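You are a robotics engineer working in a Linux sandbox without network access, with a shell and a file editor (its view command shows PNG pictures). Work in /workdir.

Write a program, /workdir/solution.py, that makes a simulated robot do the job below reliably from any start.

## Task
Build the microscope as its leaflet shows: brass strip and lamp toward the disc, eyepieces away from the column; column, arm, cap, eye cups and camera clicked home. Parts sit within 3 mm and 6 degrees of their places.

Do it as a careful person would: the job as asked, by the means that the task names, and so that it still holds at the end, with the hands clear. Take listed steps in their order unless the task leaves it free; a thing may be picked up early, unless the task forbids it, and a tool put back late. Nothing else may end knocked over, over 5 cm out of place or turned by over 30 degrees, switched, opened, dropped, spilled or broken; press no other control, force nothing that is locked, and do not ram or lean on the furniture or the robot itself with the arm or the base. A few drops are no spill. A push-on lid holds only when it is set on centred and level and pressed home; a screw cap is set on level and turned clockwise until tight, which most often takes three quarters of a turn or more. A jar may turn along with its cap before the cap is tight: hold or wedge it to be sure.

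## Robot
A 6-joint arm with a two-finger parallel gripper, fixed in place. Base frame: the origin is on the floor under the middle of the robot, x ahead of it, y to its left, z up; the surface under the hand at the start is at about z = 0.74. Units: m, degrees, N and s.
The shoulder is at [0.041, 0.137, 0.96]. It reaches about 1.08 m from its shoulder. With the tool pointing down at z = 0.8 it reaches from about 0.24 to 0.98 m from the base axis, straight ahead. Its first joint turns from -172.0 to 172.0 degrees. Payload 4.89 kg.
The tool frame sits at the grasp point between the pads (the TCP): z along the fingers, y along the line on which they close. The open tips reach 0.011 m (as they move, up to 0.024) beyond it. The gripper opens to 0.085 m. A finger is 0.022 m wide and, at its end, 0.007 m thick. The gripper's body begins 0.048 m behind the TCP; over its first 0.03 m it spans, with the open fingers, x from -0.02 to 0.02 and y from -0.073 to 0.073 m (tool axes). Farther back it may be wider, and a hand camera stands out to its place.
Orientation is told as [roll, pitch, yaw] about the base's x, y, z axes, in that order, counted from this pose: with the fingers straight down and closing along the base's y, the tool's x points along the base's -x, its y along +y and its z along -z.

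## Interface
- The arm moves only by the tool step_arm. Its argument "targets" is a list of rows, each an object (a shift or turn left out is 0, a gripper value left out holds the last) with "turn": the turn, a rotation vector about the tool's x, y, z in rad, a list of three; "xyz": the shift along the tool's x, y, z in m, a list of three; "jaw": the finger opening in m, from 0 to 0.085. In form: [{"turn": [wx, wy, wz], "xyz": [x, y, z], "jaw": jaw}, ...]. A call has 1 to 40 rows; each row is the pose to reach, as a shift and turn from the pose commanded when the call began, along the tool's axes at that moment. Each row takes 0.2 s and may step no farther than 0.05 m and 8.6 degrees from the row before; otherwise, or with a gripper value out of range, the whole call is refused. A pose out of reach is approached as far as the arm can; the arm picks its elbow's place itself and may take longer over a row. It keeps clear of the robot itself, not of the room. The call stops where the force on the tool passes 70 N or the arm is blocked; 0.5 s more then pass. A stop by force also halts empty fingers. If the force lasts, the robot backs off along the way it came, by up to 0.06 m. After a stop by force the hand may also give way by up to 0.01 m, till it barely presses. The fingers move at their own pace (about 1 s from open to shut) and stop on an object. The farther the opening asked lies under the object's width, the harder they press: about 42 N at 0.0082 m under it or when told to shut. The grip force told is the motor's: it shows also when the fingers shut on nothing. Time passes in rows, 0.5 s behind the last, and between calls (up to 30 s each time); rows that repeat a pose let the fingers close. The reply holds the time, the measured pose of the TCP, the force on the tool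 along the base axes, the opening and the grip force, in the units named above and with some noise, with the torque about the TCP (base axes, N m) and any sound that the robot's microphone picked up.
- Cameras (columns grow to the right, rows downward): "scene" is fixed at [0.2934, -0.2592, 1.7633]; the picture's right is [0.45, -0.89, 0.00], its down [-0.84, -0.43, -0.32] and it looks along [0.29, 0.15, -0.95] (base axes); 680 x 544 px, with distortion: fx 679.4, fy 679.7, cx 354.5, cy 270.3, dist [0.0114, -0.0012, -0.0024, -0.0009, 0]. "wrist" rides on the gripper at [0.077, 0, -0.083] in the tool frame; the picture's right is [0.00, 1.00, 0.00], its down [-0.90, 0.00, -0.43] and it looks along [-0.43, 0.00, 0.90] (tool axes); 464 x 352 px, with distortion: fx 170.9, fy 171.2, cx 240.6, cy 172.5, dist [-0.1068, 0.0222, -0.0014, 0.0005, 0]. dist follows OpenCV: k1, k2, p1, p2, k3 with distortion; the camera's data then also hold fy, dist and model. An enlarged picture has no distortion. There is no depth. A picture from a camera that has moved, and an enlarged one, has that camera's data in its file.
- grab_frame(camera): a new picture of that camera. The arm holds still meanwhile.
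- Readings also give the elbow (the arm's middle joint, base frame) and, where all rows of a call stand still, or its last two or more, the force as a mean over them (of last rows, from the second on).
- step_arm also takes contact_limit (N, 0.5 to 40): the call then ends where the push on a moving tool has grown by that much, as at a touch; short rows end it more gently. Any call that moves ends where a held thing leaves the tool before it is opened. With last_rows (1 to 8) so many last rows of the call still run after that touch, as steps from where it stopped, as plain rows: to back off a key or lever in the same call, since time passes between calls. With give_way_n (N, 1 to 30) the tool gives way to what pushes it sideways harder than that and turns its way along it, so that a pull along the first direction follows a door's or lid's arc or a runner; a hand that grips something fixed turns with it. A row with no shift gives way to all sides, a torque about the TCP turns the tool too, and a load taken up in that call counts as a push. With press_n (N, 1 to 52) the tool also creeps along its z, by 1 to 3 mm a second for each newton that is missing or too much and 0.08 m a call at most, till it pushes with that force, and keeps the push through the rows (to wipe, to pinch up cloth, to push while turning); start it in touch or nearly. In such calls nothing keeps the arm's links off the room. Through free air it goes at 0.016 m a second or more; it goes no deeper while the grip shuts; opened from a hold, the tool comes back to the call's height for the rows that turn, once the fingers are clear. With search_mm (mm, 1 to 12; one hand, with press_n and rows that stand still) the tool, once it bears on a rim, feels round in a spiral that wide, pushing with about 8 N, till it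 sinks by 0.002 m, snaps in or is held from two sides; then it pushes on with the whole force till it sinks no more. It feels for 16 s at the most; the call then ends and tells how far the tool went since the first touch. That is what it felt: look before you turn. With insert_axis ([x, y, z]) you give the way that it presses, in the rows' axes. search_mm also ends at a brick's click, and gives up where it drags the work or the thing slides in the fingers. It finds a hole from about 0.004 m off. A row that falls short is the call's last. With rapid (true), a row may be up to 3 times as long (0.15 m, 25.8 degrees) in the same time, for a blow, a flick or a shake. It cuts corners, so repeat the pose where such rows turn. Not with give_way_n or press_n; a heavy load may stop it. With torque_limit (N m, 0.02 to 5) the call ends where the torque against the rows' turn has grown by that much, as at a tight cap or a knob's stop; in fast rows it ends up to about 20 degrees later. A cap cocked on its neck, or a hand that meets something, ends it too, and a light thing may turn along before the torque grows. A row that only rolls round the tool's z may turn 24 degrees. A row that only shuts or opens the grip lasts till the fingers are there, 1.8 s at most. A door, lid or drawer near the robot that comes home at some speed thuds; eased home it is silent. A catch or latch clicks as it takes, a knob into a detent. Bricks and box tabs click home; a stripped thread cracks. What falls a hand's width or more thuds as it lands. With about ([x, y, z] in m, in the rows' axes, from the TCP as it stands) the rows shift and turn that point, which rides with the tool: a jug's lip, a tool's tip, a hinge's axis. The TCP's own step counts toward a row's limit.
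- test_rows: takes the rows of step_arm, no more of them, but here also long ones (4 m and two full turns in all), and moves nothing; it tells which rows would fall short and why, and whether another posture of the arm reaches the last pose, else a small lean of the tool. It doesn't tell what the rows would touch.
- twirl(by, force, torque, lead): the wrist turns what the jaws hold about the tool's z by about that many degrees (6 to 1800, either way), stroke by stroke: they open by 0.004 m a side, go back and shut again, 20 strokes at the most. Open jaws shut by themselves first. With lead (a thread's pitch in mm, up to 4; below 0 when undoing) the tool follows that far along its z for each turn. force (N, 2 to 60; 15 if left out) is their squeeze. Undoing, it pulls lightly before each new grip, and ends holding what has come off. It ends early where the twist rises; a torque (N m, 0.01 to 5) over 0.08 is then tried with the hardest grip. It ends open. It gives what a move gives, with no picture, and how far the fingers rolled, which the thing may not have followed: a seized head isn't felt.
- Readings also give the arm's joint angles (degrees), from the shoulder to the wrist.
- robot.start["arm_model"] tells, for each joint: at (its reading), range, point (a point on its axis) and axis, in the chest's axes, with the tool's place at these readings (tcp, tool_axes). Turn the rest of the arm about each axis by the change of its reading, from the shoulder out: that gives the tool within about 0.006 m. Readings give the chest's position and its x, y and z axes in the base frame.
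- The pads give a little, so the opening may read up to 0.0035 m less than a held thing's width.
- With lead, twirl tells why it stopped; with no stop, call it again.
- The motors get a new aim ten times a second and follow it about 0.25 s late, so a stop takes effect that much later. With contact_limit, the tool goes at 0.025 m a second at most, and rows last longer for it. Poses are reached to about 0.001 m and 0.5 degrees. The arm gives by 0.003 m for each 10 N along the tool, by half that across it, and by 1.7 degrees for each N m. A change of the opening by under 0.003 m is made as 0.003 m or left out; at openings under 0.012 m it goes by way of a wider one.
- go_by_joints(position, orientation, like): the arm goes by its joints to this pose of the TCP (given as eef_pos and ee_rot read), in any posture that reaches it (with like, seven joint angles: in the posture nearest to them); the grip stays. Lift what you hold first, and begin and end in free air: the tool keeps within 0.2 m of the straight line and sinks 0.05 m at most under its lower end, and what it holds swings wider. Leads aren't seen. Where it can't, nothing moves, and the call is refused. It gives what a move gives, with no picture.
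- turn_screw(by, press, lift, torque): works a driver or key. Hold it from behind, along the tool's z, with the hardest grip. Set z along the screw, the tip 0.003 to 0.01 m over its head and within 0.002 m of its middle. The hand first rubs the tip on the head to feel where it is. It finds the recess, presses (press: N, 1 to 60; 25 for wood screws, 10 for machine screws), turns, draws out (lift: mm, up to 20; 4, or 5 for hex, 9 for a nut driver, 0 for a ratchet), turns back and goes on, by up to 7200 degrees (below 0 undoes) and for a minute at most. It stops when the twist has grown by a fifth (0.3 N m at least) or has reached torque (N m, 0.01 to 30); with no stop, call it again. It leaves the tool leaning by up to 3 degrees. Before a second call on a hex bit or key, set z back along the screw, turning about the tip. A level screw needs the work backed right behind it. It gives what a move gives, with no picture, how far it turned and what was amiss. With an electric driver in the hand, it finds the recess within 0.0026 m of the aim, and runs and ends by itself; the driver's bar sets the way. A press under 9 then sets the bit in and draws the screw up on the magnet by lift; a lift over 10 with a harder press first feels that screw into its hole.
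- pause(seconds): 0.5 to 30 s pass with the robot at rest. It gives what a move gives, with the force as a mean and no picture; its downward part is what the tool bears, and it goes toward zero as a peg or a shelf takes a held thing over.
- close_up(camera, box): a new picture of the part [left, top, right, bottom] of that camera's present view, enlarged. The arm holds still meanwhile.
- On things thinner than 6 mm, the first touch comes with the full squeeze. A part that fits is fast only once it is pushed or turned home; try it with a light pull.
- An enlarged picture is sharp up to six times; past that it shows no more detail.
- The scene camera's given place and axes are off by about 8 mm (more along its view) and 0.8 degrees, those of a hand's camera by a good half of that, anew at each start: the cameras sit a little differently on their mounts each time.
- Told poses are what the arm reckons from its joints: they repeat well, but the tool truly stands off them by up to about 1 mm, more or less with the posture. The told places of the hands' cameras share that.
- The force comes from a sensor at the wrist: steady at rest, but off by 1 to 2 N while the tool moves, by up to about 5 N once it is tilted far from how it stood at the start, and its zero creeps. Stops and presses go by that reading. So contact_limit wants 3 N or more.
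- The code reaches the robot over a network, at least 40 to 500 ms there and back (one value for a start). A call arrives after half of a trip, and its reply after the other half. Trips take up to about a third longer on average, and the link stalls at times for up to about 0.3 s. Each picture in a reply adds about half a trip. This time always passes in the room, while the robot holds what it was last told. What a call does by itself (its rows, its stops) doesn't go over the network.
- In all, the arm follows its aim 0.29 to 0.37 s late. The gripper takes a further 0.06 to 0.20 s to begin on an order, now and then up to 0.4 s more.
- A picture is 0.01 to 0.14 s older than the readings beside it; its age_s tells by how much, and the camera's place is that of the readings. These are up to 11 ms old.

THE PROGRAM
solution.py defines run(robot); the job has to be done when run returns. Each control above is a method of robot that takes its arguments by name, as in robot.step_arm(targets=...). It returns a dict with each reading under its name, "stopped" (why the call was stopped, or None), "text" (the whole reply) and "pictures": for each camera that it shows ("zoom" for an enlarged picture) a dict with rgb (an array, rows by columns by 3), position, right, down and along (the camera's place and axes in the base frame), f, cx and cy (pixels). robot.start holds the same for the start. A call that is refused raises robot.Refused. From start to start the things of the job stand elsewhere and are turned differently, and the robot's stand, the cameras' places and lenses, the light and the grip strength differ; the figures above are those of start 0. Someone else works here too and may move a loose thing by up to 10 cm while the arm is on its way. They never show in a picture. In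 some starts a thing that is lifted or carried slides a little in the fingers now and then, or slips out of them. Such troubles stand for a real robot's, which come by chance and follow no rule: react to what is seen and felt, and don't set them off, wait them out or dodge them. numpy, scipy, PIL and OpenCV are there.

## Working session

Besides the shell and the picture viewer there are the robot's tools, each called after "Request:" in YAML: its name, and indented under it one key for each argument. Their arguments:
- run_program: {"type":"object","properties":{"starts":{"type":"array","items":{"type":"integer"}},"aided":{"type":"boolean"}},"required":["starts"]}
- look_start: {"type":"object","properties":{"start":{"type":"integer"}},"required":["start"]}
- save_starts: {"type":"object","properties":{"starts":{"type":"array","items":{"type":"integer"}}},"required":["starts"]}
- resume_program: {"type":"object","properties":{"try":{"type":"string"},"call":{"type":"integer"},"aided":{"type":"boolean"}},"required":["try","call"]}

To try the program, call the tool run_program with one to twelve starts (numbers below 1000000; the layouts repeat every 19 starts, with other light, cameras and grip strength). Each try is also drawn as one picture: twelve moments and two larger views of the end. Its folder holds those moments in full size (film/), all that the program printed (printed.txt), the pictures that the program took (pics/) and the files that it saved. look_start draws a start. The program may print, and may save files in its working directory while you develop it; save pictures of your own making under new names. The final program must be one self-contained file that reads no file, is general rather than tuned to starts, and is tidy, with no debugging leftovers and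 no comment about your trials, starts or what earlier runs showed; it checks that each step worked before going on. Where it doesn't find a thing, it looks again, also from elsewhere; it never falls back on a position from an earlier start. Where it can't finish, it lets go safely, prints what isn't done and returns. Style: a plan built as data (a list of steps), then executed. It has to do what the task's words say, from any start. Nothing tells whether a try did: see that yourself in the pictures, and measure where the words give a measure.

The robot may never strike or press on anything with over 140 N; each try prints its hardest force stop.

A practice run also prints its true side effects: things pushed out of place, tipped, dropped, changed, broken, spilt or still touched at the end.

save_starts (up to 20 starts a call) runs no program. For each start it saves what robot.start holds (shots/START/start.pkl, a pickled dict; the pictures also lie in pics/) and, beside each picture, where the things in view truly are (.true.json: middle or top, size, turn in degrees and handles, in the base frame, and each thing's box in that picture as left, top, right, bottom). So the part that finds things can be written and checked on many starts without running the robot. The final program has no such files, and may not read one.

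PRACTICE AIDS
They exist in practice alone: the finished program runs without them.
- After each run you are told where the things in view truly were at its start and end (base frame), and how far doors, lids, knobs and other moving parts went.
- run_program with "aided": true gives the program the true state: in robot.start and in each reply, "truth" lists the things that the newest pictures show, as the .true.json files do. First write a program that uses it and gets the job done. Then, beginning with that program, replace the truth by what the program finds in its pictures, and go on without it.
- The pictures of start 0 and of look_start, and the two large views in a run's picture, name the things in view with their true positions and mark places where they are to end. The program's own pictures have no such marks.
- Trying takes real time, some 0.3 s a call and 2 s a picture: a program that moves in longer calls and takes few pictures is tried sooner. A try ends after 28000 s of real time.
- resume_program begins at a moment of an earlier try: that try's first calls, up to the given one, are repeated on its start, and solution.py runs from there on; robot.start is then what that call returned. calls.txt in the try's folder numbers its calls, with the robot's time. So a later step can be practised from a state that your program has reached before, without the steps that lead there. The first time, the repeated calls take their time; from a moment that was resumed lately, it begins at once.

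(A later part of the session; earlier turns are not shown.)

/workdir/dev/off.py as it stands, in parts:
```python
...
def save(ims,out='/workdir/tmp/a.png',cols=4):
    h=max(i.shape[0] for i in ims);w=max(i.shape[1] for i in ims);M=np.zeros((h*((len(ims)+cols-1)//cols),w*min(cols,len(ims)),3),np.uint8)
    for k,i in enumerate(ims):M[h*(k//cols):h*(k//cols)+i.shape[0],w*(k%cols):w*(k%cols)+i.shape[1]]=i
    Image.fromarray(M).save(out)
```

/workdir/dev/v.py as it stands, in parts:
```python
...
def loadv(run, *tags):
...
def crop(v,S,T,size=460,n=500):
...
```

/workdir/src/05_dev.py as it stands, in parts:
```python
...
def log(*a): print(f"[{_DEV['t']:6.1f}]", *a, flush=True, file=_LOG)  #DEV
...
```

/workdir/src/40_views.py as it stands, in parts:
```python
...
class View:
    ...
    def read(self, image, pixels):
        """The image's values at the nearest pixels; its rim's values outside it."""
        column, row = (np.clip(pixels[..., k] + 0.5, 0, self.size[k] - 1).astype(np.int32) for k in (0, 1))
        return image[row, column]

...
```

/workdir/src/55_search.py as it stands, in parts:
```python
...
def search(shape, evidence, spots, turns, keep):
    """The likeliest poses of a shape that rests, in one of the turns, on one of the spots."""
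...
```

Request:
run_program:
  starts: [1,5,6,7,9,12,13,14]

```text
start 1: the program ran to its end; ended at 666 s after 416 calls; force stops 0; side effects: none; picture: runs/015_start1/film.png
truly, at the start (base frame, m): microscope foot middle [0.656, -0.13, 0.773], turned -90.0 degrees; black stage disc middle [0.561, 0.205, 0.753], turned -90.0 degrees; spot lamp middle [0.82, 0.121, 0.753], turned 158.0 degrees; black spacer sleeve middle [0.492, 0.264, 0.767], turned -109.0 degrees; zoom body middle [0.724, -0.267, 0.783], turned 11.0 degrees; binocular head middle [0.532, -0.317, 0.788], turned -5.0 degrees; eyepiece middle [0.756, -0.354, 0.769], turned 108.0 degrees; eyepiece middle [0.765, -0.494, 0.769], turned 120.0 degrees; silver camera adapter middle [0.701, -0.362, 0.768], turned 157.0 degrees; square column middle [0.731, 0.14, 0.843], turned -90.0 degrees; focus arm middle [0.644, 0.04, 0.769], turned -90.0 degrees; column cap middle [0.556, 0.13, 0.756], turned -90.0 degrees; grey eye cup middle [0.604, -0.388, 0.755], turned 90.0 degrees; grey eye cup middle [0.669, -0.489, 0.755], turned -103.0 degrees; blue camera middle [0.571, -0.471, 0.768], turned 151.0 degrees; green work board middle [0.636, -0.13, 0.757], turned -90.0 degrees
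truly, at the end (base frame, m): microscope foot middle [0.657, -0.13, 0.773], turned -90.0 degrees; black stage disc middle [0.637, -0.13, 0.769], turned -130.0 degrees; spot lamp middle [0.637, -0.192, 0.799], turned -89.0 degrees; zoom body middle [0.637, -0.13, 0.861], turned 10.0 degrees; binocular head middle [0.633, -0.13, 0.921], turned -88.0 degrees; eyepiece middle [0.613, -0.161, 0.955], turned 115.0 degrees; eyepiece middle [0.61, -0.1, 0.955], turned 129.0 degrees; silver camera adapter middle [0.649, -0.129, 0.951], turned -158.0 degrees; square column middle [0.732, -0.13, 0.859], turned -90.0 degrees; focus arm middle [0.679, -0.13, 0.864], turned -90.0 degrees; column cap middle [0.732, -0.13, 0.954], turned -91.0 degrees; grey eye cup middle [0.598, -0.1, 0.976], turned 111.0 degrees; grey eye cup middle [0.6, -0.162, 0.976], turned -71.0 degrees; blue camera middle [0.649, -0.129, 0.986], turned -178.0 degrees; green work board middle [0.636, -0.13, 0.757], turned -90.0 degrees; microscope leaflet middle [0.94, -0.197, 0.873], turned -86.0 degrees
lamp: the lamp did not go home
lamp: the lamp did not go home
lamp: the lamp has shifted
The microscope is built.

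start 5: the program ran to its end; ended at 801 s after 455 calls; force stops 0; side effects: none; picture: runs/015_start5/film.png
truly, at the start (base frame, m): microscope foot middle [0.671, -0.008, 0.773], turned 92.0 degrees; black stage disc middle [0.561, 0.305, 0.753], turned -90.0 degrees; spot lamp middle [0.711, 0.385, 0.775], turned 36.0 degrees; black spacer sleeve middle [0.502, 0.125, 0.77], turned -61.0 degrees; zoom body middle [0.492, -0.14, 0.783], turned 140.0 degrees; binocular head middle [0.608, -0.18, 0.788], turned -12.0 degrees; eyepiece middle [0.696, -0.227, 0.769], turned -93.0 degrees; eyepiece middle [0.745, -0.24, 0.769], turned -10.0 degrees; silver camera adapter middle [0.598, -0.257, 0.768], turned 90.0 degrees; square column middle [0.731, 0.24, 0.843], turned -90.0 degrees; focus arm middle [0.643, 0.14, 0.769], turned -90.0 degrees; column cap middle [0.556, 0.23, 0.756], turned -90.0 degrees; grey eye cup middle [0.746, -0.395, 0.755], turned -146.0 degrees; grey eye cup middle [0.634, -0.341, 0.755], turned 122.0 degrees; blue camera middle [0.556, -0.365, 0.768], turned -90.0 degrees; green work board middle [0.636, -0.03, 0.757], turned -90.0 degrees
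truly, at the end (base frame, m): microscope foot middle [0.671, -0.007, 0.773], turned 92.0 degrees; black stage disc middle [0.691, -0.007, 0.769], turned -132.0 degrees; spot lamp middle [0.689, 0.055, 0.799], turned 92.0 degrees; black spacer sleeve middle [0.596, -0.009, 0.821], turned -87.0 degrees; zoom body middle [0.691, -0.006, 0.861], turned 109.0 degrees; binocular head middle [0.696, -0.005, 0.921], turned 93.0 degrees; eyepiece middle [0.715, 0.027, 0.955], turned -68.0 degrees; eyepiece middle [0.719, -0.035, 0.955], turned -12.0 degrees; silver camera adapter middle [0.679, -0.006, 0.951], turned 132.0 degrees; square column middle [0.597, -0.01, 0.859], turned 92.0 degrees; focus arm middle [0.649, -0.007, 0.864], turned 92.0 degrees; column cap middle [0.597, -0.01, 0.954], turned -87.0 degrees; grey eye cup middle [0.731, -0.034, 0.976], turned -112.0 degrees; grey eye cup middle [0.727, 0.027, 0.976], turned 137.0 degrees; blue camera middle [0.68, -0.006, 0.986], turned 3.0 degrees; green work board middle [0.636, -0.03, 0.757], turned -90.0 degrees
left eyepiece: the eyepiece does not sit right
right eyepiece: the eyepiece does not sit right
right eyepiece: the eyepiece does not sit right
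left eye cup: the eye cup is no longer where it was
The microscope is built.

start 6: the program ran to its end; ended at 690 s after 379 calls; force stops 0; side effects: none; picture: runs/015_start6/film.png
truly, at the start (base frame, m): microscope foot middle [0.556, -0.13, 0.773], turned -90.0 degrees; black stage disc middle [0.444, 0.195, 0.753], turned 170.0 degrees; spot lamp middle [0.62, 0.284, 0.775], turned -8.0 degrees; black spacer sleeve middle [0.412, 0.283, 0.762], turned 124.0 degrees; zoom body middle [0.724, -0.305, 0.778], turned 104.0 degrees; binocular head middle [0.458, -0.287, 0.788], turned -30.0 degrees; eyepiece middle [0.583, -0.49, 0.769], turned -117.0 degrees; eyepiece middle [0.655, -0.43, 0.769], turned -120.0 degrees; silver camera adapter middle [0.456, -0.39, 0.768], turned -90.0 degrees; square column middle [0.631, 0.14, 0.843], turned -90.0 degrees; focus arm middle [0.544, 0.04, 0.769], turned -90.0 degrees; column cap middle [0.475, 0.115, 0.756], turned 104.0 degrees; grey eye cup middle [0.58, -0.419, 0.755], turned 34.0 degrees; grey eye cup middle [0.512, -0.461, 0.755], turned 156.0 degrees; blue camera middle [0.456, -0.465, 0.768], turned -90.0 degrees; address label middle [0.499, -0.6, 0.815], turned -90.0 degrees
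truly, at the end (base frame, m): microscope foot middle [0.557, -0.13, 0.773], turned -90.0 degrees; black stage disc middle [0.536, -0.13, 0.769], turned 125.0 degrees; spot lamp middle [0.536, -0.191, 0.799], turned -90.0 degrees; black spacer sleeve middle [0.632, -0.13, 0.82], turned 1.0 degrees; zoom body middle [0.537, -0.131, 0.861], turned 74.0 degrees; binocular head middle [0.532, -0.13, 0.921], turned -90.0 degrees; eyepiece middle [0.511, -0.161, 0.955], turned -97.0 degrees; eyepiece middle [0.511, -0.099, 0.955], turned -108.0 degrees; silver camera adapter middle [0.549, -0.131, 0.951], turned -31.0 degrees; square column middle [0.632, -0.13, 0.859], turned -90.0 degrees; focus arm middle [0.579, -0.13, 0.864], turned -90.0 degrees; column cap middle [0.632, -0.13, 0.954], turned 90.0 degrees; grey eye cup middle [0.499, -0.099, 0.976], turned 55.0 degrees; grey eye cup middle [0.499, -0.161, 0.976], turned 124.0 degrees; blue camera middle [0.549, -0.131, 0.986], turned 0.0 degrees; green work board middle [0.536, -0.13, 0.757], turned -90.0 degrees
The microscope is built.

start 7: the program ran to its end; ended at 789 s after 449 calls; force stops 0; side effects: none; picture: runs/015_start7/film.png
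truly, at the start (base frame, m): microscope foot middle [0.505, -0.028, 0.773], turned -90.0 degrees; black stage disc middle [0.384, 0.324, 0.753], turned 91.0 degrees; spot lamp middle [0.659, 0.14, 0.775], turned 133.0 degrees; black spacer sleeve middle [0.338, 0.216, 0.77], turned 18.0 degrees; zoom body middle [0.622, -0.179, 0.783], turned 126.0 degrees; binocular head middle [0.414, -0.191, 0.788], turned -120.0 degrees; eyepiece middle [0.58, -0.288, 0.769], turned -90.0 degrees; eyepiece middle [0.557, -0.379, 0.769], turned 59.0 degrees; silver camera adapter middle [0.503, -0.247, 0.768], turned 166.0 degrees; square column middle [0.579, 0.242, 0.843], turned -90.0 degrees; focus arm middle [0.412, 0.132, 0.769], turned 83.0 degrees; column cap middle [0.451, 0.261, 0.756], turned -22.0 degrees; grey eye cup middle [0.445, -0.307, 0.755], turned -170.0 degrees; grey eye cup middle [0.501, -0.368, 0.755], turned 90.0 degrees; blue camera middle [0.406, -0.363, 0.768], turned -90.0 degrees; green work board middle [0.485, -0.028, 0.757], turned -90.0 degrees
truly, at the end (base frame, m): microscope foot middle [0.505, -0.028, 0.773], turned -90.0 degrees; black stage disc middle [0.486, -0.028, 0.769], turned 35.0 degrees; spot lamp middle [0.485, -0.09, 0.799], turned -90.0 degrees; black spacer sleeve middle [0.581, -0.028, 0.82], turned 0.0 degrees; zoom body middle [0.486, -0.028, 0.861], turned 128.0 degrees; binocular head middle [0.481, -0.028, 0.921], turned -90.0 degrees; eyepiece middle [0.46, 0.003, 0.955], turned -77.0 degrees; eyepiece middle [0.46, -0.059, 0.955], turned 87.0 degrees; silver camera adapter middle [0.498, -0.029, 0.951], turned -152.0 degrees; square column middle [0.58, -0.028, 0.859], turned -90.0 degrees; focus arm middle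 [0.528, -0.028, 0.864], turned -90.0 degrees; column cap middle [0.58, -0.028, 0.954], turned 0.0 degrees; grey eye cup middle [0.448, -0.059, 0.976], turned -136.0 degrees; grey eye cup middle [0.448, 0.003, 0.976], turned 108.0 degrees; blue camera middle [0.498, -0.029, 0.986], turned 0.0 degrees; green work board middle [0.485, -0.028, 0.757], turned -90.0 degrees
focus arm: the focus arm is not in the fingers as it should be
left eyepiece: the arm was stopped on its way
left eyepiece: the eyepiece slipped out of the fingers
right eyepiece: the eyepiece slipped out of the fingers
The microscope is built.

start 9: the program ran to its end; ended at 749 s after 401 calls; force stops 0; side effects: none; picture: runs/015_start9/film.png
truly, at the start (base frame, m): microscope foot middle [0.573, -0.073, 0.773], turned -100.0 degrees; black stage disc middle [0.428, 0.26, 0.753], turned -20.0 degrees; spot lamp middle [0.711, 0.238, 0.752], turned 144.0 degrees; black spacer sleeve middle [0.525, 0.183, 0.77], turned 176.0 degrees; zoom body middle [0.394, -0.199, 0.783], turned 23.0 degrees; binocular head middle [0.492, -0.245, 0.788], turned -90.0 degrees; eyepiece middle [0.564, -0.302, 0.769], turned 31.0 degrees; eyepiece middle [0.618, -0.436, 0.769], turned 87.0 degrees; silver camera adapter middle [0.476, -0.325, 0.768], turned 67.0 degrees; square column middle [0.631, 0.19, 0.843], turned -90.0 degrees; focus arm middle [0.543, 0.09, 0.769], turned -90.0 degrees; column cap middle [0.428, 0.135, 0.756], turned 178.0 degrees; grey eye cup middle [0.559, -0.366, 0.755], turned -61.0 degrees; grey eye cup middle [0.551, -0.42, 0.755], turned 90.0 degrees; blue camera middle [0.492, -0.403, 0.768], turned -98.0 degrees; address label middle [0.499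, -0.55, 0.815], turned -90.0 degrees
truly, at the end (base frame, m): microscope foot middle [0.573, -0.073, 0.773], turned -100.0 degrees; black stage disc middle [0.553, -0.069, 0.769], turned -76.0 degrees; spot lamp middle [0.544, -0.13, 0.799], turned -100.0 degrees; black spacer sleeve middle [0.647, -0.086, 0.82], turned -100.0 degrees; zoom body middle [0.554, -0.069, 0.861], turned -4.0 degrees; binocular head middle [0.55, -0.068, 0.921], turned -100.0 degrees; eyepiece middle [0.534, -0.034, 0.955], turned 47.0 degrees; eyepiece middle [0.523, -0.094, 0.955], turned 107.0 degrees; silver camera adapter middle [0.566, -0.071, 0.951], turned 101.0 degrees; square column middle [0.647, -0.086, 0.859], turned -100.0 degrees; focus arm middle [0.595, -0.076, 0.864], turned -100.0 degrees; column cap middle [0.647, -0.086, 0.954], turned 170.0 degrees; grey eye cup middle [0.511, -0.092, 0.976], turned -71.0 degrees; grey eye cup middle [0.522, -0.031, 0.976], turned 111.0 degrees; blue camera middle [0.566, -0.071, 0.986], turned -10.0 degrees; green work board middle [0.536, -0.08, 0.757], turned -90.0 degrees
lamp: the lamp has shifted
sleeve: the sleeve is no longer where it was
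The microscope is built.

start 12: the program ran to its end; ended at 749 s after 437 calls; force stops 0; side effects: none; picture: runs/015_start12/film.png
truly, at the start (base frame, m): microscope foot middle [0.656, 0.02, 0.773], turned -90.0 degrees; black stage disc middle [0.561, 0.355, 0.753], turned -90.0 degrees; spot lamp middle [0.808, 0.261, 0.775], turned 164.0 degrees; black spacer sleeve middle [0.51, 0.222, 0.77], turned 89.0 degrees; zoom body middle [0.758, -0.127, 0.783], turned 177.0 degrees; binocular head middle [0.54, -0.15, 0.788], turned 58.0 degrees; eyepiece middle [0.733, -0.197, 0.769], turned -34.0 degrees; eyepiece middle [0.707, -0.341, 0.769], turned 5.0 degrees; silver camera adapter middle [0.678, -0.201, 0.768], turned 117.0 degrees; square column middle [0.731, 0.29, 0.843], turned -90.0 degrees; focus arm middle [0.644, 0.19, 0.769], turned -90.0 degrees; column cap middle [0.556, 0.28, 0.756], turned -90.0 degrees; grey eye cup middle [0.651, -0.25, 0.755], turned 90.0 degrees; grey eye cup middle [0.761, -0.328, 0.755], turned -10.0 degrees; blue camera middle [0.644, -0.336, 0.768], turned -122.0 degrees; green work board middle [0.636, 0.02, 0.757], turned -90.0 degrees
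truly, at the end (base frame, m): microscope foot middle [0.657, 0.02, 0.773], turned -90.0 degrees; black stage disc middle [0.636, 0.019, 0.769], turned -144.0 degrees; spot lamp middle [0.637, -0.041, 0.799], turned -90.0 degrees; black spacer sleeve middle [0.731, 0.019, 0.82], turned 0.0 degrees; zoom body middle [0.637, 0.02, 0.861], turned 175.0 degrees; binocular head middle [0.633, 0.02, 0.921], turned -90.0 degrees; eyepiece middle [0.611, 0.051, 0.955], turned -33.0 degrees; eyepiece middle [0.611, -0.01, 0.955], turned 48.0 degrees; silver camera adapter middle [0.649, 0.02, 0.951], turned 150.0 degrees; square column middle [0.732, 0.02, 0.859], turned -90.0 degrees; focus arm middle [0.679, 0.02, 0.864], turned -90.0 degrees; column cap middle [0.732, 0.02, 0.954], turned -91.0 degrees; grey eye cup middle [0.599, -0.01, 0.976], turned 147.0 degrees; grey eye cup middle [0.599, 0.051, 0.976], turned 10.0 degrees; blue camera middle [0.649, 0.02, 0.986], turned 0.0 degrees; green work board middle [0.636, 0.02, 0.757], turned -90.0 degrees
stage disc: the stage disc is no longer where it was
left eye cup: the eye cup is not in its place
The microscope is built.

start 13: the program ran to its end; ended at 717 s after 376 calls; force stops 0; side effects: none; picture: runs/015_start13/film.png
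truly, at the start (base frame, m): microscope foot middle [0.615, -0.184, 0.773], turned -90.0 degrees; black stage disc middle [0.523, 0.17, 0.753], turned 46.0 degrees; spot lamp middle [0.712, 0.23, 0.753], turned -81.0 degrees; black spacer sleeve middle [0.486, 0.005, 0.77], turned 109.0 degrees; zoom body middle [0.733, -0.352, 0.783], turned -179.0 degrees; binocular head middle [0.532, -0.343, 0.788], turned 126.0 degrees; eyepiece middle [0.701, -0.42, 0.769], turned 115.0 degrees; eyepiece middle [0.646, -0.527, 0.769], turned 8.0 degrees; silver camera adapter middle [0.658, -0.365, 0.768], turned 2.0 degrees; square column middle [0.692, 0.085, 0.843], turned -90.0 degrees; focus arm middle [0.604, -0.014, 0.769], turned -90.0 degrees; column cap middle [0.54, 0.088, 0.756], turned -151.0 degrees; grey eye cup middle [0.578, -0.437, 0.755], turned -70.0 degrees; grey eye cup middle [0.591, -0.527, 0.755], turned -11.0 degrees; blue camera middle [0.512, -0.518, 0.768], turned -90.0 degrees; green work board middle [0.595, -0.184, 0.757], turned -90.0 degrees
truly, at the end (base frame, m): microscope foot middle [0.616, -0.184, 0.773], turned -91.0 degrees; black stage disc middle [0.596, -0.184, 0.769], turned 16.0 degrees; spot lamp middle [0.595, -0.245, 0.799], turned -91.0 degrees; black spacer sleeve middle [0.69, -0.184, 0.82], turned 180.0 degrees; zoom body middle [0.596, -0.183, 0.861], turned -165.0 degrees; binocular head middle [0.592, -0.183, 0.921], turned -89.0 degrees; eyepiece middle [0.571, -0.215, 0.955], turned 121.0 degrees; eyepiece middle [0.57, -0.153, 0.955], turned 31.0 degrees; silver camera adapter middle [0.609, -0.183, 0.951], turned 46.0 degrees; square column middle [0.691, -0.185, 0.859], turned -90.0 degrees; focus arm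 middle [0.638, -0.184, 0.864], turned -91.0 degrees; column cap middle [0.691, -0.185, 0.954], turned 179.0 degrees; grey eye cup middle [0.558, -0.153, 0.976], turned -67.0 degrees; grey eye cup middle [0.559, -0.215, 0.976], turned 3.0 degrees; blue camera middle [0.608, -0.183, 0.986], turned 1.0 degrees; green work board middle [0.595, -0.184, 0.757], turned -90.0 degrees
lamp: the lamp has shifted
lamp: the lamp is no longer where it was
The microscope is built.

start 14: the program ran to its end; ended at 648 s after 361 calls; force stops 0; side effects: none; picture: runs/015_start14/film.png
truly, at the start (base frame, m): microscope foot middle [0.556, -0.03, 0.773], turned -90.0 degrees; black stage disc middle [0.461, 0.305, 0.753], turned -90.0 degrees; spot lamp middle [0.725, 0.202, 0.75], turned -106.0 degrees; black spacer sleeve middle [0.563, 0.377, 0.762], turned 121.0 degrees; zoom body middle [0.718, -0.174, 0.779], turned 116.0 degrees; binocular head middle [0.514, -0.165, 0.788], turned 175.0 degrees; eyepiece middle [0.644, -0.297, 0.769], turned -70.0 degrees; eyepiece middle [0.631, -0.36, 0.769], turned -90.0 degrees; silver camera adapter middle [0.49, -0.295, 0.768], turned -180.0 degrees; square column middle [0.631, 0.24, 0.843], turned -90.0 degrees; focus arm middle [0.491, 0.143, 0.769], turned -95.0 degrees; column cap middle [0.456, 0.23, 0.756], turned -90.0 degrees; grey eye cup middle [0.582, -0.281, 0.755], turned -53.0 degrees; grey eye cup middle [0.524, -0.36, 0.755], turned -18.0 degrees; blue camera middle [0.453, -0.355, 0.768], turned -99.0 degrees; folded orange t-shirt middle [0.559, 0.586, 0.769], turned -89.0 degrees
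truly, at the end (base frame, m): microscope foot middle [0.557, -0.03, 0.773], turned -90.0 degrees; black stage disc middle [0.537, -0.03, 0.769], turned -150.0 degrees; spot lamp middle [0.537, -0.091, 0.799], turned -91.0 degrees; black spacer sleeve middle [0.632, -0.03, 0.82], turned 1.0 degrees; zoom body middle [0.537, -0.032, 0.861], turned 79.0 degrees; binocular head middle [0.533, -0.032, 0.921], turned -88.0 degrees; eyepiece middle [0.513, -0.063, 0.955], turned -57.0 degrees; eyepiece middle [0.51, -0.002, 0.955], turned -74.0 degrees; silver camera adapter middle [0.549, -0.031, 0.951], turned -133.0 degrees; square column middle [0.632, -0.03, 0.859], turned -89.0 degrees; focus arm middle [0.579, -0.031, 0.864], turned -89.0 degrees; column cap middle [0.632, -0.03, 0.954], turned -89.0 degrees; grey eye cup middle [0.498, -0.002, 0.976], turned -40.0 degrees; grey eye cup middle [0.501, -0.064, 0.976], turned -6.0 degrees; blue camera middle [0.549, -0.031, 0.986], turned 3.0 degrees; green work board middle [0.536, -0.03, 0.757], turned -90.0 degrees
Not done: head in line, head still in line
```

```bash
cd /workdir && cat > dev/step.sh <<'EOF'
#!/bin/bash
# step.sh RUN "step name" : the log of one step
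awk -v s="STEP $2" '/STEP/{on=index($0,s)>0} on' /workdir/runs/$1/log.txt | grep -v "travel top" | cut -c1-${3:-210}
EOF
chmod +x dev/step.sh; dev/step.sh 015_start1 lamp; ls runs/015_start1 | grep lamp | tr '\n' ' '
```

```text
[ 105.0] STEP lamp 111
[ 105.0]   plan 3.98 direct True started False grasp [17.3   0.   39.99] [-0.87  0.   -0.5 ] 0.014 pick [-0.26  0.13 -0.96] put [ 0.    0.87 -0.5 ] [-0.   -0.5  -0.87]
[ 109.1]     refit near 0.74 [ 0.35 0.35 -0.08][-2.64 -2.48 -1.36] far 0.70 [ 0.87 0.13 -1.89][-0.56 2.08 -1.42]
[ 113.5]     refit near 0.75 [ 0.23 -0.11 -0.25][-0.04 0.36 -0.1 ] far 0.74 [ 0.82 -0.33 -0.87][ 0.22 0.71 -0.16]
[ 115.5]   shut width 14.1 of 14.0 force 29.9 [0.2 0.3 1.1] miss [ 0.1  0.05 -0.29][ 0.42 -0.02 -0.25]
[ 118.0]     refit near 0.75 [-0.08 0.25 -0.2 ][0.26 0.92 0.17] far 0.80 [-0.04 0.08 -0.75][1.98 3.91 0.8 ]
[ 124.0]     refit near 0.76 [-0.2 -0.25 0.29][-0.38 -0.62 0.44] far 0.78 [ 1.92 0.27 -0.64][-0.75 -6.48 -0.84]
[ 124.0]     refit near 0.75 [ 1.13 0.47 -0.55][ 0.01 -0.21 0.08] far 0.76 [ 1.19 0.5 -0.54][-0.  -0.23 0.1 ]
[ 125.9]     refit near 0.78 [-0.09 0.1  0.16][-0.01 -0.49 -0.2 ] far 0.80 [-0.44 -0.06 0.53][ 0.88 -2.29 0.24]
[ 125.9]     refit near 0.70 [ 0.75 0.46 -0.62][ 0.02 -0.17 0.05] far 0.73 [ 0.76 0.45 -0.75][-0.  -0.18 0.07]
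[ 127.5]   over: left 22.1 of 14 [-0.09 0.19 22.17][ 0.24 -0.1  0.08] F [3.3 0.1 1.3] w 14.1
[ 129.8]   caught: left 13.4 of 14 [ 0.82 0.09 13.47][-0.26 -0.11 0.14] F [ 3.  -0.1  2.7] w 14.1
[ 136.2]       >> the tool went since the first touch: [-0.0005, 0.0027, -0.0141] / stopped in row 3: it sank and bears again, or is held from two sides; the commanded pose is now the measured one [ 0.4 -3.3  2
[ 136.2]   search: left 0.1 of 14 [-1.98 -0.41 -0.43][-0.02 1.39 -0.69] F [3.3 0.4 2.9] w 14.1
[ 137.4]   bottom: left 0.0 of 14 [-1.98 -0.41 -0.43][-0.02 1.29 -0.69] F [2.9 0.4 2.7] w 14.1
[ 137.4]     refit near 0.73 [-1.28 -0.01 0.79][-0.2 -0.1 -0.02] far 0.82 [-4.82 0.04 2.63][-0.61 3.16 -0.47]
[ 137.4]   checked: left 3.0 of 14 [-6.72 -0.17 3.82][ 0.1 -1.87 0.07] F [2.9 0.4 2.7] w 14.1
[ 139.9] MISHAP the lamp did not go home
[ 141.4]     refit near 0.75 [ 0.26 -0.  -0.18][0.04 0.17 0.05] far 0.75 [ 7.53 0.24 -4.07][ 0.87 -8.82 -0.13]
[ 141.4]     refit near 0.76 [ 0.11 0.19 -0.41][-0.  -0.15 -0.04] far 0.76 [ 0.07 0.18 -0.43][-0.  -0.16 -0.03]
[ 143.6]     refit near 0.78 [ 0.21 0.01 -0.17][0.02 0.09 0.14] far 0.78 [ 4.22 0.28 -2.14][-1.09 -4.62 -0.58]
[ 143.6]     refit near 0.60 [ 0.58 0.05 -0.38][-0.01 -0.1  0.08] far 0.59 [ 0.63 0.04 -0.45][-0.02 -0.12 0.1 ]
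[ 145.3]   over: left 22.2 of 14 [-0.2 -0.31 22.14][-0.13 0.07 -0.18] F [ 3.6  -0.01  1.6 ] w 14.1
[ 147.0]   caught: left 17.5 of 14 [-0.3  0.39 17.54][ 0.37 -0.03 0.34] F [3.6  0.39 2.8 ] w 14.1
[ 154.0]       >> the tool went since the first touch: [-0.0001, 0.005, -0.014] / stopped in row 3: it sank and bears again, or is held from two sides; the commanded pose is now the measured one [ 0.2 -3.2  3.3
[ 154.0]   search: left 3.3 of 14 [-5.  0.2  3.13][0.27 0.37 0.32] F [3.2  0.19 3.3 ] w 14.1
[ 155.2]   bottom: left 3.3 of 14 [-5.  0.2  3.13][0.23 0.37 0.41] F [3.   0.59 1.5 ] w 14.1
[ 157.5]   press: left 3.2 of 14 [-4.8  0.2  2.93][0.27 0.57 0.32] F [ 2.3 -0.6 12.2] w 14.1
[ 159.0]     refit near 0.79 [-0.31 -0.02 0.21][-0.08 -0.15 -0.24] far 0.78 [-1.09 0.11 0.77][-0.87 -0.6 -0.8 ]
[ 159.0]   checked: left 3.5 of 14 [-5.32 0.3  3.25][0.4 0.52 0.59] F [3.   0.19 3.1 ] w 14.1
[ 161.5] MISHAP the lamp did not go home
[ 176.2]   plan 3.06 direct True started False grasp [20.62  0.   66.44] [-0.87  0.   -0.5 ] 0.018 pick [-0.26  0.   -0.97] put [-0.    0.87 -0.5 ] [ 0.   -0.5  -0.87]
[ 179.1]     refit near 0.55 [-0.73 -0.07 -0.62][-3.02 -0.27 -0.88] far 0.73 [-4.47 0.19 -1.74][-1.39 3.09 -0.36]
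[ 183.5]     refit near 0.75 [ 0.32 -0.05 3.01][0.57 1.02 0.3 ] far 0.77 [-0.03 -0.04 3.77][0.58 1.09 0.24]
[ 185.8] MISHAP the lamp has shifted
[ 185.8]   plan 3.21 direct True started False grasp [15.74  0.   42.3 ] [-0.79  0.   -0.62] 0.014 pick [-0.45 -0.01 -0.89] put [-0.    0.79 -0.62] [ 0.   -0.62 -0.79]
[ 188.8]     refit near 0.71 [-0.72 -0.15 1.19][ 0.47 -4.6 -0.04] far 0.68 [-0.83 -0.08 -2.12][-0.04 0.18 -0.14]
[ 193.2]     refit near 0.69 [ 0.19 -0.03 0.24][-0.08 0.19 0. ] far 0.72 [ 0.75 -0.04 -0.23][-0.84 3.93 -0.04]
[ 195.2]   shut width 14.1 of 14.0 force 29.6 [-0.1  0.5  1.7] miss [ 0.33 0.52 -0.38][-0.02 -0.08 0.07]
[ 197.9]     refit near 0.74 [-0.23 0.31 -0.07][0.98 0.55 0.58] far 0.77 [-1.02 -0.11 0.37][2.88 2.7 2.1 ]
[ 203.9]     refit near 0.77 [-0.09 -0.08 0.25][-0.24 -0.47 0.18] far 0.55 [ 7.17 -0.37 -4.62][ 2.08 -7.81 1.39]
[ 203.9]     refit near 0.76 [ 0.46 -0.14 0.19][-0.04 -0.31 0.03] far 0.76 [ 0.54 -0.15 0.23][-0.05 -0.33 0.03]
[ 205.9]     refit near 0.79 [-0.08 0.08 0.04][ 0.01 -0.26 -0.07] far 0.52 [ 8.72 -0.47 -5.69][ 3.23 -4.17 1.76]
[ 205.9]     refit near 0.75 [ 0.17 -0.05 0.04][-0.03 -0.26 -0.01] far 0.75 [ 0.19 -0.05 0.04][-0.03 -0.27 -0.01]
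[ 207.6]   over: left 22.3 of 14 [ 0.47 -0.35 22.3 ][ 0.42 -0.1  0.01] F [2.7 0.2 1.3] w 14.1
[ 209.9]   caught: left 13.6 of 14 [ 0.27 0.45 13.6 ][-0.01 -0.01 -0.03] F [2.9 0.6 1.9] w 14.1
[ 215.4]       >> the tool went since the first touch: [-0.0005, 0.002, -0.0141] / stopped in row 3: it sank and bears again, or is held from two sides; the commanded pose is now the measured one [ 0.6 -2.4  3.
[ 215.4]   search: left -0.2 of 14 [-1.83 -0.04 -0.61][-0.09 1.29 -0.25] F [2.4 0.6 3.5] w 14.1
[ 216.7]   bottom: left -0.2 of 14 [-1.83 0.06 -0.61][-0.1  1.29 -0.15] F [2.3 0.5 2.4] w 14.1
[ 216.7]     refit near 0.73 [-0.9 -0.03 0.54][-0.05 -0.2  0.08] far 0.75 [-2.71 -0.33 1.69][ 1.3 -2.34 1.1 ]
[ 216.7]   checked: left 0.2 of 14 [-2.78 0.07 -0.29][-0.19 1.49 -0.16] F [2.3 0.5 2.4] w 14.1
[ 220.5]     refit near 0.83 [-1.07 -0.35 -0.78][-0.13 0.23 1.42] far 0.85 [-1.06 -0.36 -0.66][-0.12 1.87 1.45]
[ 220.5]   misfit [ 0.83  1.12 -0.78  0.26  1.25] in foot frame [-1.21 -0.36 -0.79][-0.13 0.23 1.25]
v018_sight_lamp.png v019_sight_lamp.png v020_grip_lamp.png v021_grip_lamp.png v022_seat_lamp.png v023_grip_lamp.png v024_seat_lamp.png v025_grip_lamp.png v026_grip_lamp.png v027_seat_lamp.png v028_grip_lamp.png v029_seat_lamp.png v030_grip_lamp.png v031_sight_lamp.png v032_sight_lamp.png v033_sight_lamp.png v034_sight_lamp.png v035_grip_lamp.png v036_grip_lamp.png v037_seat_lamp.png v038_grip_lamp.png v039_seat_lamp.png v040_grip_lamp.png v041_done_lamp.png 
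```

```bash
cd /workdir && cat tmp/m2.py; python3 tmp/m2.py runs/015_start1 3 440 340 v019 v021 v024 v025 v029 v030 v034 v039 v040
```

```text
import sys,glob,cv2,numpy as np
# usage: m2.py dir cols w h n1 n2 ...
d=sys.argv[1];cols,w,h=map(int,sys.argv[2:5]);fs=[]
for n in sys.argv[5:]:
    fs+=sorted(glob.glob(f'{d}/v{int(n):03d}_*.png')) if n.isdigit() else sorted(glob.glob(f'{d}/v*{n}*.png'))
M=np.zeros((h*((len(fs)+cols-1)//cols),w*cols,3),np.uint8)
for k,f in enumerate(fs):
    im=cv2.imread(f);s=min(w/im.shape[1],h/im.shape[0],1.0)
    if s<1: im=cv2.resize(im,None,fx=s,fy=s,interpolation=cv2.INTER_AREA)
    im=im[:h,:w].copy();cv2.putText(im,f.split('/')[-1][1:-4],(3,14),0,.5,(255,0,255),1)
    M[h*(k//cols):h*(k//cols)+im.shape[0],w*(k%cols):w*(k%cols)+im.shape[1]]=im
cv2.imwrite('/workdir/tmp/a.png',M)Traceback (most recent call last):
  File "/workdir/tmp/m2.py", line 12, in <module>
    cv2.imwrite('/workdir/tmp/a.png',M)
    ~~~~~~~~~~~^^^^^^^^^^^^^^^^^^^^^^^^
cv2.error: OpenCV(4.12.0) /io/opencv/modules/imgcodecs/src/loadsave.cpp:1146: error: (-215:Assertion failed) !_img.empty() in function 'imwrite'
```

View /workdir/tmp/a.png

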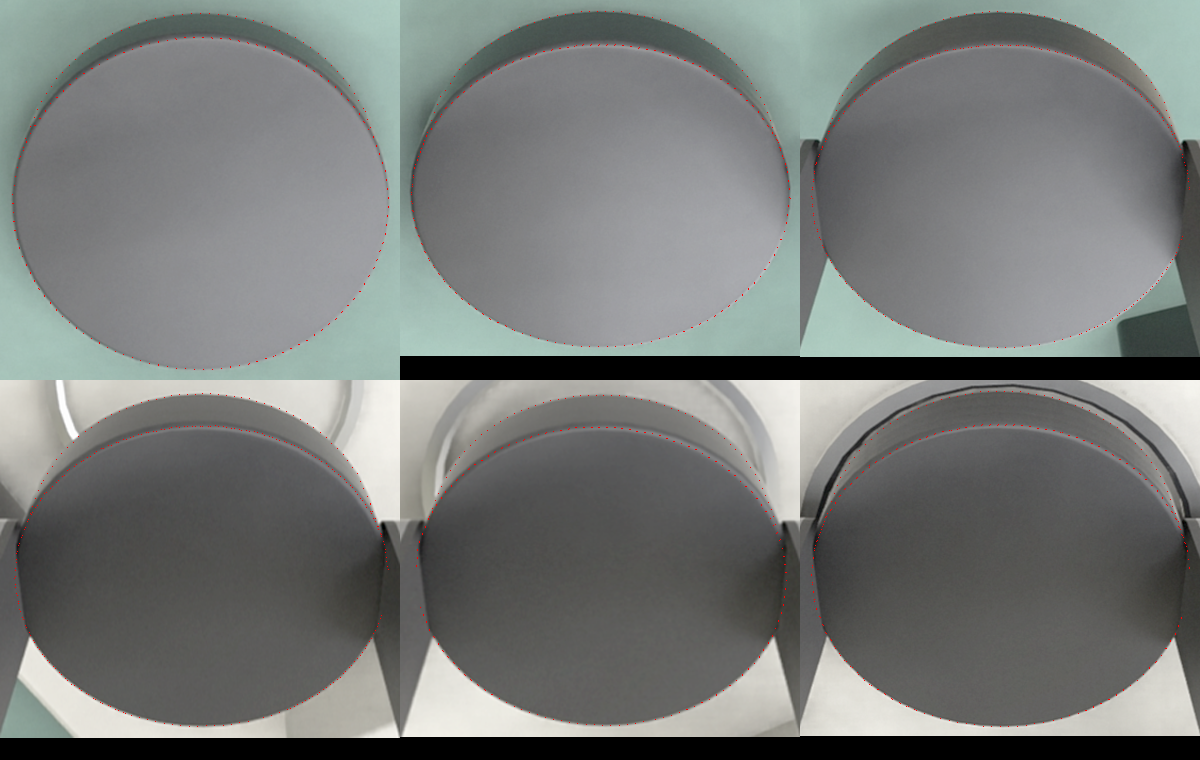

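```bash
cd /workdir && python3 tmp/m2.py runs/015_start1 3 400 320 19 21 24 25 29 40
```

```text
(no output)
```

View /workdir/tmp/a.png

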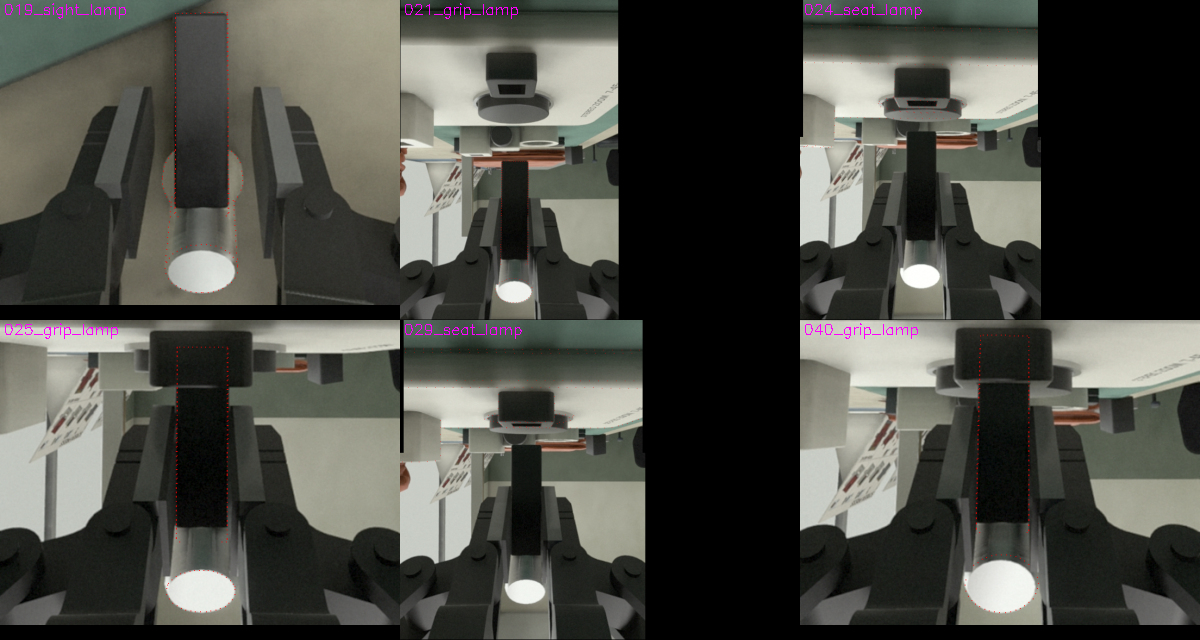

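```bash
cd /workdir && dev/step.sh 015_start5 "left eyepiece" 170 | grep -v "refit"; dev/step.sh 015_start5 "right eyepiece" 170 | grep -E "misfit|MISHAP|plan|bottom"; dev/step.sh 015_start14 "head in line" ; grep -h misfit runs/015_start*/log.txt | awk '{print}' | sed 's/.*misfit//; s/in foot.*//' | tr -d '[]' | awk '{a[NR%1000]=$0; if ($1<0.6 || $2>1.8 || $3>1.8 || $3<-1.8|| $4>3 || $5>2) print}' | wc -l
```

```text
[ 428.5] STEP left eyepiece 95
[ 428.5]   plan 0.86 direct True started False grasp [-4.07  2.35 45.53] [ 0.22 -0.13 -0.97] 0.0305 pick [ 0.23 -0.12 -0.97] put [-0.26 -0.08 -0.96] [-0.95  0.21  0.24]
[ 445.4]   shut width 29.9 of 30.5 force 42.6 [1.5 0.7 0.9] miss [-0.2  0.02 0.17][-0.07 -0.1 -0.34]
[ 457.1]   over: left 27.0 of 19 [ 0.26 -0.14 27.06][ 0.44 0.28 -0.02] F [-0.58 -0.24 -0.17] w 29.9
[ 461.3]   slide: left 3.5 of 19 [-0.12 -0.06 3.51][-0.32 0.1  0.16] F [ 0.51 -1.    0.43] w 29.9
[ 463.7]   bottom: left -2.7 of 19 [-0.11 -0.56 -2.76][-0.32 -0.  0.06] F [-0.63 -2.17  3.09] w 29.9
[ 463.7]   checked: left -2.7 of 19 [-0.09 -0.53 -2.74][-0.45 0.03 0.05] F [-0.63 -2.17  3.09] w 29.9
[ 467.9]   misfit [ 0.79  1.29 -3.31  0.51  0.  ] in foot frame [ 1.46 -0.29 -2.75][ 0.25 -0.64 0.85]
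[ 467.9] MISHAP the eyepiece does not sit right
[ 467.9]   plan 1.49 direct True started True grasp [ 0.    4.7  45.53] [-0.   -0.26 -0.97] 0.0305 pick [-0.26 -0.   -0.96] put [-0.26 -0.01 -0.97] [-0.97 -0.04  0.26]
[ 478.2]   shut width 29.9 of 30.5 force 42.5 [-0.5 -0.3  1. ] miss [ 0.72 -0.11 -0.11][ 0.17 -0.07 0.23]
[ 488.2]   over: left 27.8 of 19 [-0.  0.48 27.77][ 0.2 -0.03 -0.25] F [-0.45  0.93 -0.24] w 29.9
[ 492.4]   slide: left 5.1 of 19 [-0.31 -0.5  5.06][-0.28 -0.04 0.29] F [-0.83 -0.37 -0.26] w 29.9
[ 495.0]   bottom: left -1.8 of 19 [-0.17 -0.98 -1.81][-0.28 -0.04 0.29] F [-1.27 -1.08  1.34] w 29.9
[ 495.0]   checked: left -1.7 of 19 [-0.15 -0.91 -1.76][-0.28 0.12 0.65] F [-1.27 -1.08  1.34] w 29.9
[ 499.3]   misfit [ 0.82  1.9  -2.71  0.37  0.  ] in foot frame [ 0.83 0.69 -2.86][ 0.29 -0.17 -1.52]
[ 499.3]   plan 0.88 direct True started False grasp [-4.07  2.35 45.53] [ 0.22 -0.13 -0.97] 0.0305 pick [ 0.23 -0.12 -0.97] put [-0.26 -0.   -0.97] [-0.97 -0.    0.26]
[ 534.2]   bottom: left -2.6 of 19 [ 0.57 0.48 -2.68][-0.32 -0.17 -0.44] F [ 0.9  -0.27  3.41] w 29.6
[ 538.7]   misfit [ 0.85  1.59 -3.28  0.65  0.  ] in foot frame [ 2.51 -0.39 -2.93][ 0.21 0.55 -1.81]
[ 538.7] MISHAP the eyepiece does not sit right
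[ 538.7]   plan 1.52 direct True started True grasp [-0.    5.22 50.47] [ 0.   -0.26 -0.97] 0.0305 pick [-0.26 -0.01 -0.96] put [-0.26  0.   -0.97] [-0.97  0.01  0.26]
[ 565.5]   bottom: left -2.5 of 19 [ 0.49 -0.52 -2.5 ][-0.09 0.25 -0.44] F [ 0.75 -0.76  1.94] w 29.9
[ 569.6]   misfit [ 0.85  1.45 -3.63  0.51  0.  ] in foot frame [ 2.38 0.73 -3.2 ][0.21 0.41 0.36]
[ 569.6] MISHAP the eyepiece does not sit right
[ 569.6]   plan 2.37 direct True started True grasp [-0.   12.41 46.88] [-0.   -0.62 -0.79] 0.0305 pick [ 0.14 -0.   -0.99] put [ 0.14  0.   -0.99] [-0.99 -0.03 -0.14]
[ 597.8]   bottom: left -1.3 of 19 [ 0.07 -0.2 -1.36][-0.35 0.12 -0. ] F [ 1.18 -2.01  1.05] w 29.9
[ 601.8]   misfit [ 0.84  2.37 -2.43  0.57  0.  ] in foot frame [ 2.56 0.14 -2.86][0.36 0.5 1.39]
[ 571.0] STEP head in line 249
[ 574.3]     refit near 0.84 [ 0.81 -0.24 0.01][-0.  -0.  -0.02] far 0.84 [ 0.82 -0.24 0.01][ 0.  -0.  -0.03]
[ 574.3]   swivel [0.65 0.58 0.6  0.28 0.45 0.25 0.24] in foot frame [1.48 0.25 0.52][0.02 0.  2.58]
22
```

```bash
cd /workdir && cat > dev/table.py <<'EOF'
"""per-step table: last 'left' before letting go / misfit side,short ; c = caught on the rim"""
import sys,re,glob
runs=sorted(sum((glob.glob(f'/workdir/runs/{a}') for a in sys.argv[1:]),[]))
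T={}
for r in runs:
    step=None
    for l in open(r+'/log.txt'):
        m=re.search(r'STEP (.*) \d+$',l.strip())
        if m: step=m[1];d=T.setdefault(step,{}).setdefault(r,dict(c=0))
        if 'caught' in l: d['c']+=1
        m=re.search(r'checked: left (\S+)',l)
        if m: d['left']=float(m[1])
        m=re.search(r'misfit \[(.*?)\]',l)
        if m: d['mis']=list(map(float,m[1].split()))
        m=re.search(r'swivel.*\]\[(.*)\]',l)
        if m: d.setdefault('sw',[]).append(float(m[1].split()[-1]))
print(' '*15+''.join(f"{r.split('start')[1]:>16}" for r in runs))
for s,row in T.items():
    o=''
    for r in runs:
        d=row.get(r,{})
        o+=f"{d.get('left',99):5.1f}/{d['mis'][1]:3.1f},{d['mis'][2]:4.1f}{'c' if d['c'] else ' '} " if 'mis' in d else f"{','.join('%.1f'%x for x in d.get('sw',[]))[:15]:>15} "
    print(f'{s[:15]:15}'+o)
EOF
python3 dev/table.py '015_*'; grep -h mount runs/015_*/log.txt | cut -c1-120
```

```text
                              1              12              13              14               5               6               7               9
stage disc      -0.5/0.4, 0.5c  -0.0/0.6, 0.3c  -0.2/0.4, 0.4c  -0.1/0.8, 0.2c   0.0/0.9, 0.6c  -0.2/1.1, 0.9c   0.6/0.6, 0.4c  -0.8/1.2, 0.2c 
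lamp             0.2/1.1,-0.8c  -0.9/0.3,-0.0   -0.6/0.4,-0.9   -1.3/0.2,-0.6c   1.0/0.5, 1.5c   0.8/0.4, 0.6    0.4/0.8, 1.0    0.7/0.6, 0.9  
column          -5.3/0.1,-0.5   -4.3/0.2,-0.5   -1.7/0.2,-0.4   -0.7/0.4,-0.3c  -1.0/0.3,-0.6   -0.2/0.3,-0.1   -2.7/0.3,-0.2   -1.8/0.3,-0.2  
sleeve           0.6/0.8,-0.1    0.6/0.6,-0.2    0.3/0.4,-0.3    0.5/0.5, 0.1    0.5/0.8, 0.1    0.4/0.8,-0.1    0.3/1.3, 0.0    0.2/0.4,-0.0  
focus arm        1.1/0.3, 0.2c   0.9/0.2, 0.2    1.8/0.3, 1.7    1.8/0.7, 1.1    0.4/0.2, 0.6    1.1/0.4, 0.9   -1.4/0.3, 0.6    1.5/0.2, 0.9  
column cap       0.8/0.1, 0.7    1.2/0.2, 0.8    1.4/0.1, 1.1    1.8/0.4, 1.2    0.4/0.3, 0.3   -0.1/0.3, 0.8   -0.1/0.2, 0.9    1.2/0.3, 0.9  
zoom body        0.8/0.4, 0.6    0.7/0.3, 0.2    0.5/0.3, 0.2    0.9/1.1, 0.4    0.3/0.5, 0.0    1.0/1.0, 0.5    0.8/0.3, 0.3    0.8/0.3, 0.3  
head             0.5/0.3, 0.3    0.8/0.1, 0.3    0.6/0.3, 0.0    0.9/0.6, 0.1    0.3/0.4, 0.2    0.6/0.3, 0.3    0.6/0.2,-0.1    0.4/0.3, 0.1  
left eyepiece   -2.0/0.6,-2.3   -2.0/0.4,-2.5   -2.3/0.4,-2.3   -2.1/0.5,-2.6   -1.7/1.9,-2.7   -2.1/0.2,-2.8   -2.1/0.6,-2.6   -2.6/0.4,-2.4  
right eyepiece  -1.9/0.4,-2.5   -1.4/0.1,-2.0c  -1.9/0.2,-2.4c  -2.0/0.3,-2.5   -1.5/2.4,-2.4   -2.0/0.4,-2.5c  -2.2/0.6,-2.7   -1.4/0.6,-2.0  
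left eye cup    -0.0/1.1, 1.0c   0.5/0.9,-0.5c   1.5/0.8, 1.1c   1.7/0.9, 1.2c   2.4/1.9, 1.8c   1.3/0.5, 1.2c   1.4/1.0, 1.4c   1.1/1.7, 0.7c 
right eye cup    0.6/1.4, 0.6c   0.8/1.4, 1.0c   0.8/2.0, 0.7c   1.3/1.2, 1.1c   2.0/1.2, 1.4c   0.9/1.5, 1.0c   1.4/1.6, 1.1c   1.6/1.1, 1.4c 
head in line               2.3             0.0             1.7             2.6             1.8         3.3,0.1        2.6,-0.0            -0.7 
camera adapter   0.1/0.1, 0.0    0.0/0.1,-0.1    0.3/0.5,-0.3    0.5/0.3,-0.0    0.2/0.1,-0.4    0.0/0.1, 0.1    0.2/0.2,-0.3    0.3/0.2, 0.1  
camera           0.5/0.4, 0.5    0.0/0.4, 0.2c   0.5/0.2, 0.8c   0.2/0.1, 0.3c   0.8/0.1, 1.0c   0.1/0.4, 0.7c   0.2/0.3, 0.3c   0.0/0.2, 0.1c 
head still in l            2.4            -0.0             1.7             2.7             1.9             0.1            -0.1            -0.7 
[  39.4]   mount [ 2.33 -1.36 2.61][-0.44 0.54 -0.13] [0.75 0.82 0.83 0.61 0.79 0.76 0.78]
[  45.0]   mount [-1.72 2.1  4.8 ][-0.12 0.04 -0.34] [0.62 0.84 0.8  0.71 0.79 0.76 0.78]
[  38.5]   mount [-2.92 1.9 -1.41][-0.3  0.22 -0.15] [0.79 0.83 0.86 0.66 0.83 0.79 0.8 ]
[  43.6]   mount [-7.73 5.17 -5.97][-0.6  0.06 0.52] [0.69 0.84 0.81 0.79 0.78 0.76 0.79]
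[  44.7]   mount [ 2.9  2.83 10.83][-0.24 0.37 0.57] [0.62 0.79 0.78 0.78 0.78 0.75 0.78]
[  46.7]   mount [ 3.18 -0.74 -0.87][ 0.09 -0.32 0.01] [0.81 0.84 0.87 0.75 0.85 0.8  0.82]
[  43.0]   mount [2.22 1.28 2.98][-0.3  0.3 -0.24] [0.68 0.87 0.82 0.77 0.82 0.78 0.8 ]
[  43.4]   mount [ 7.18 2.23 -9.97][-0.26 0.33 -0.51] [0.67 0.79 0.81 0.59 0.78 0.68 0.75]
```

```bash
cd /workdir && cat > tmp/f4.py <<'EOF'
exec(open('/workdir/dev/v.py').read())
vs=loadv('015_start12','done_left_eyepiece','done_right_eyepiece','done_right_eye_cup')+loadv('015_start6','done_left_eyepiece','done_right_eye_cup')+loadv('015_start6','grip_eyepiece')[:1]
save([crop(v,globals()[v.items[0][0]].shape,v.items[0][1],400,300) for v in vs[:6]],cols=3)
EOF
python3 tmp/f4.py; ls runs/015_start12 | grep -v "^v0\|^v1"; grep -i "eyepiece" runs/015_start12/*.txt | grep -v "log.txt" | cut -c1-300 | head -5
```

```text
calls.txt
film
film.png
log.txt
pics
printed.txt
solution.py
views.pkl
```

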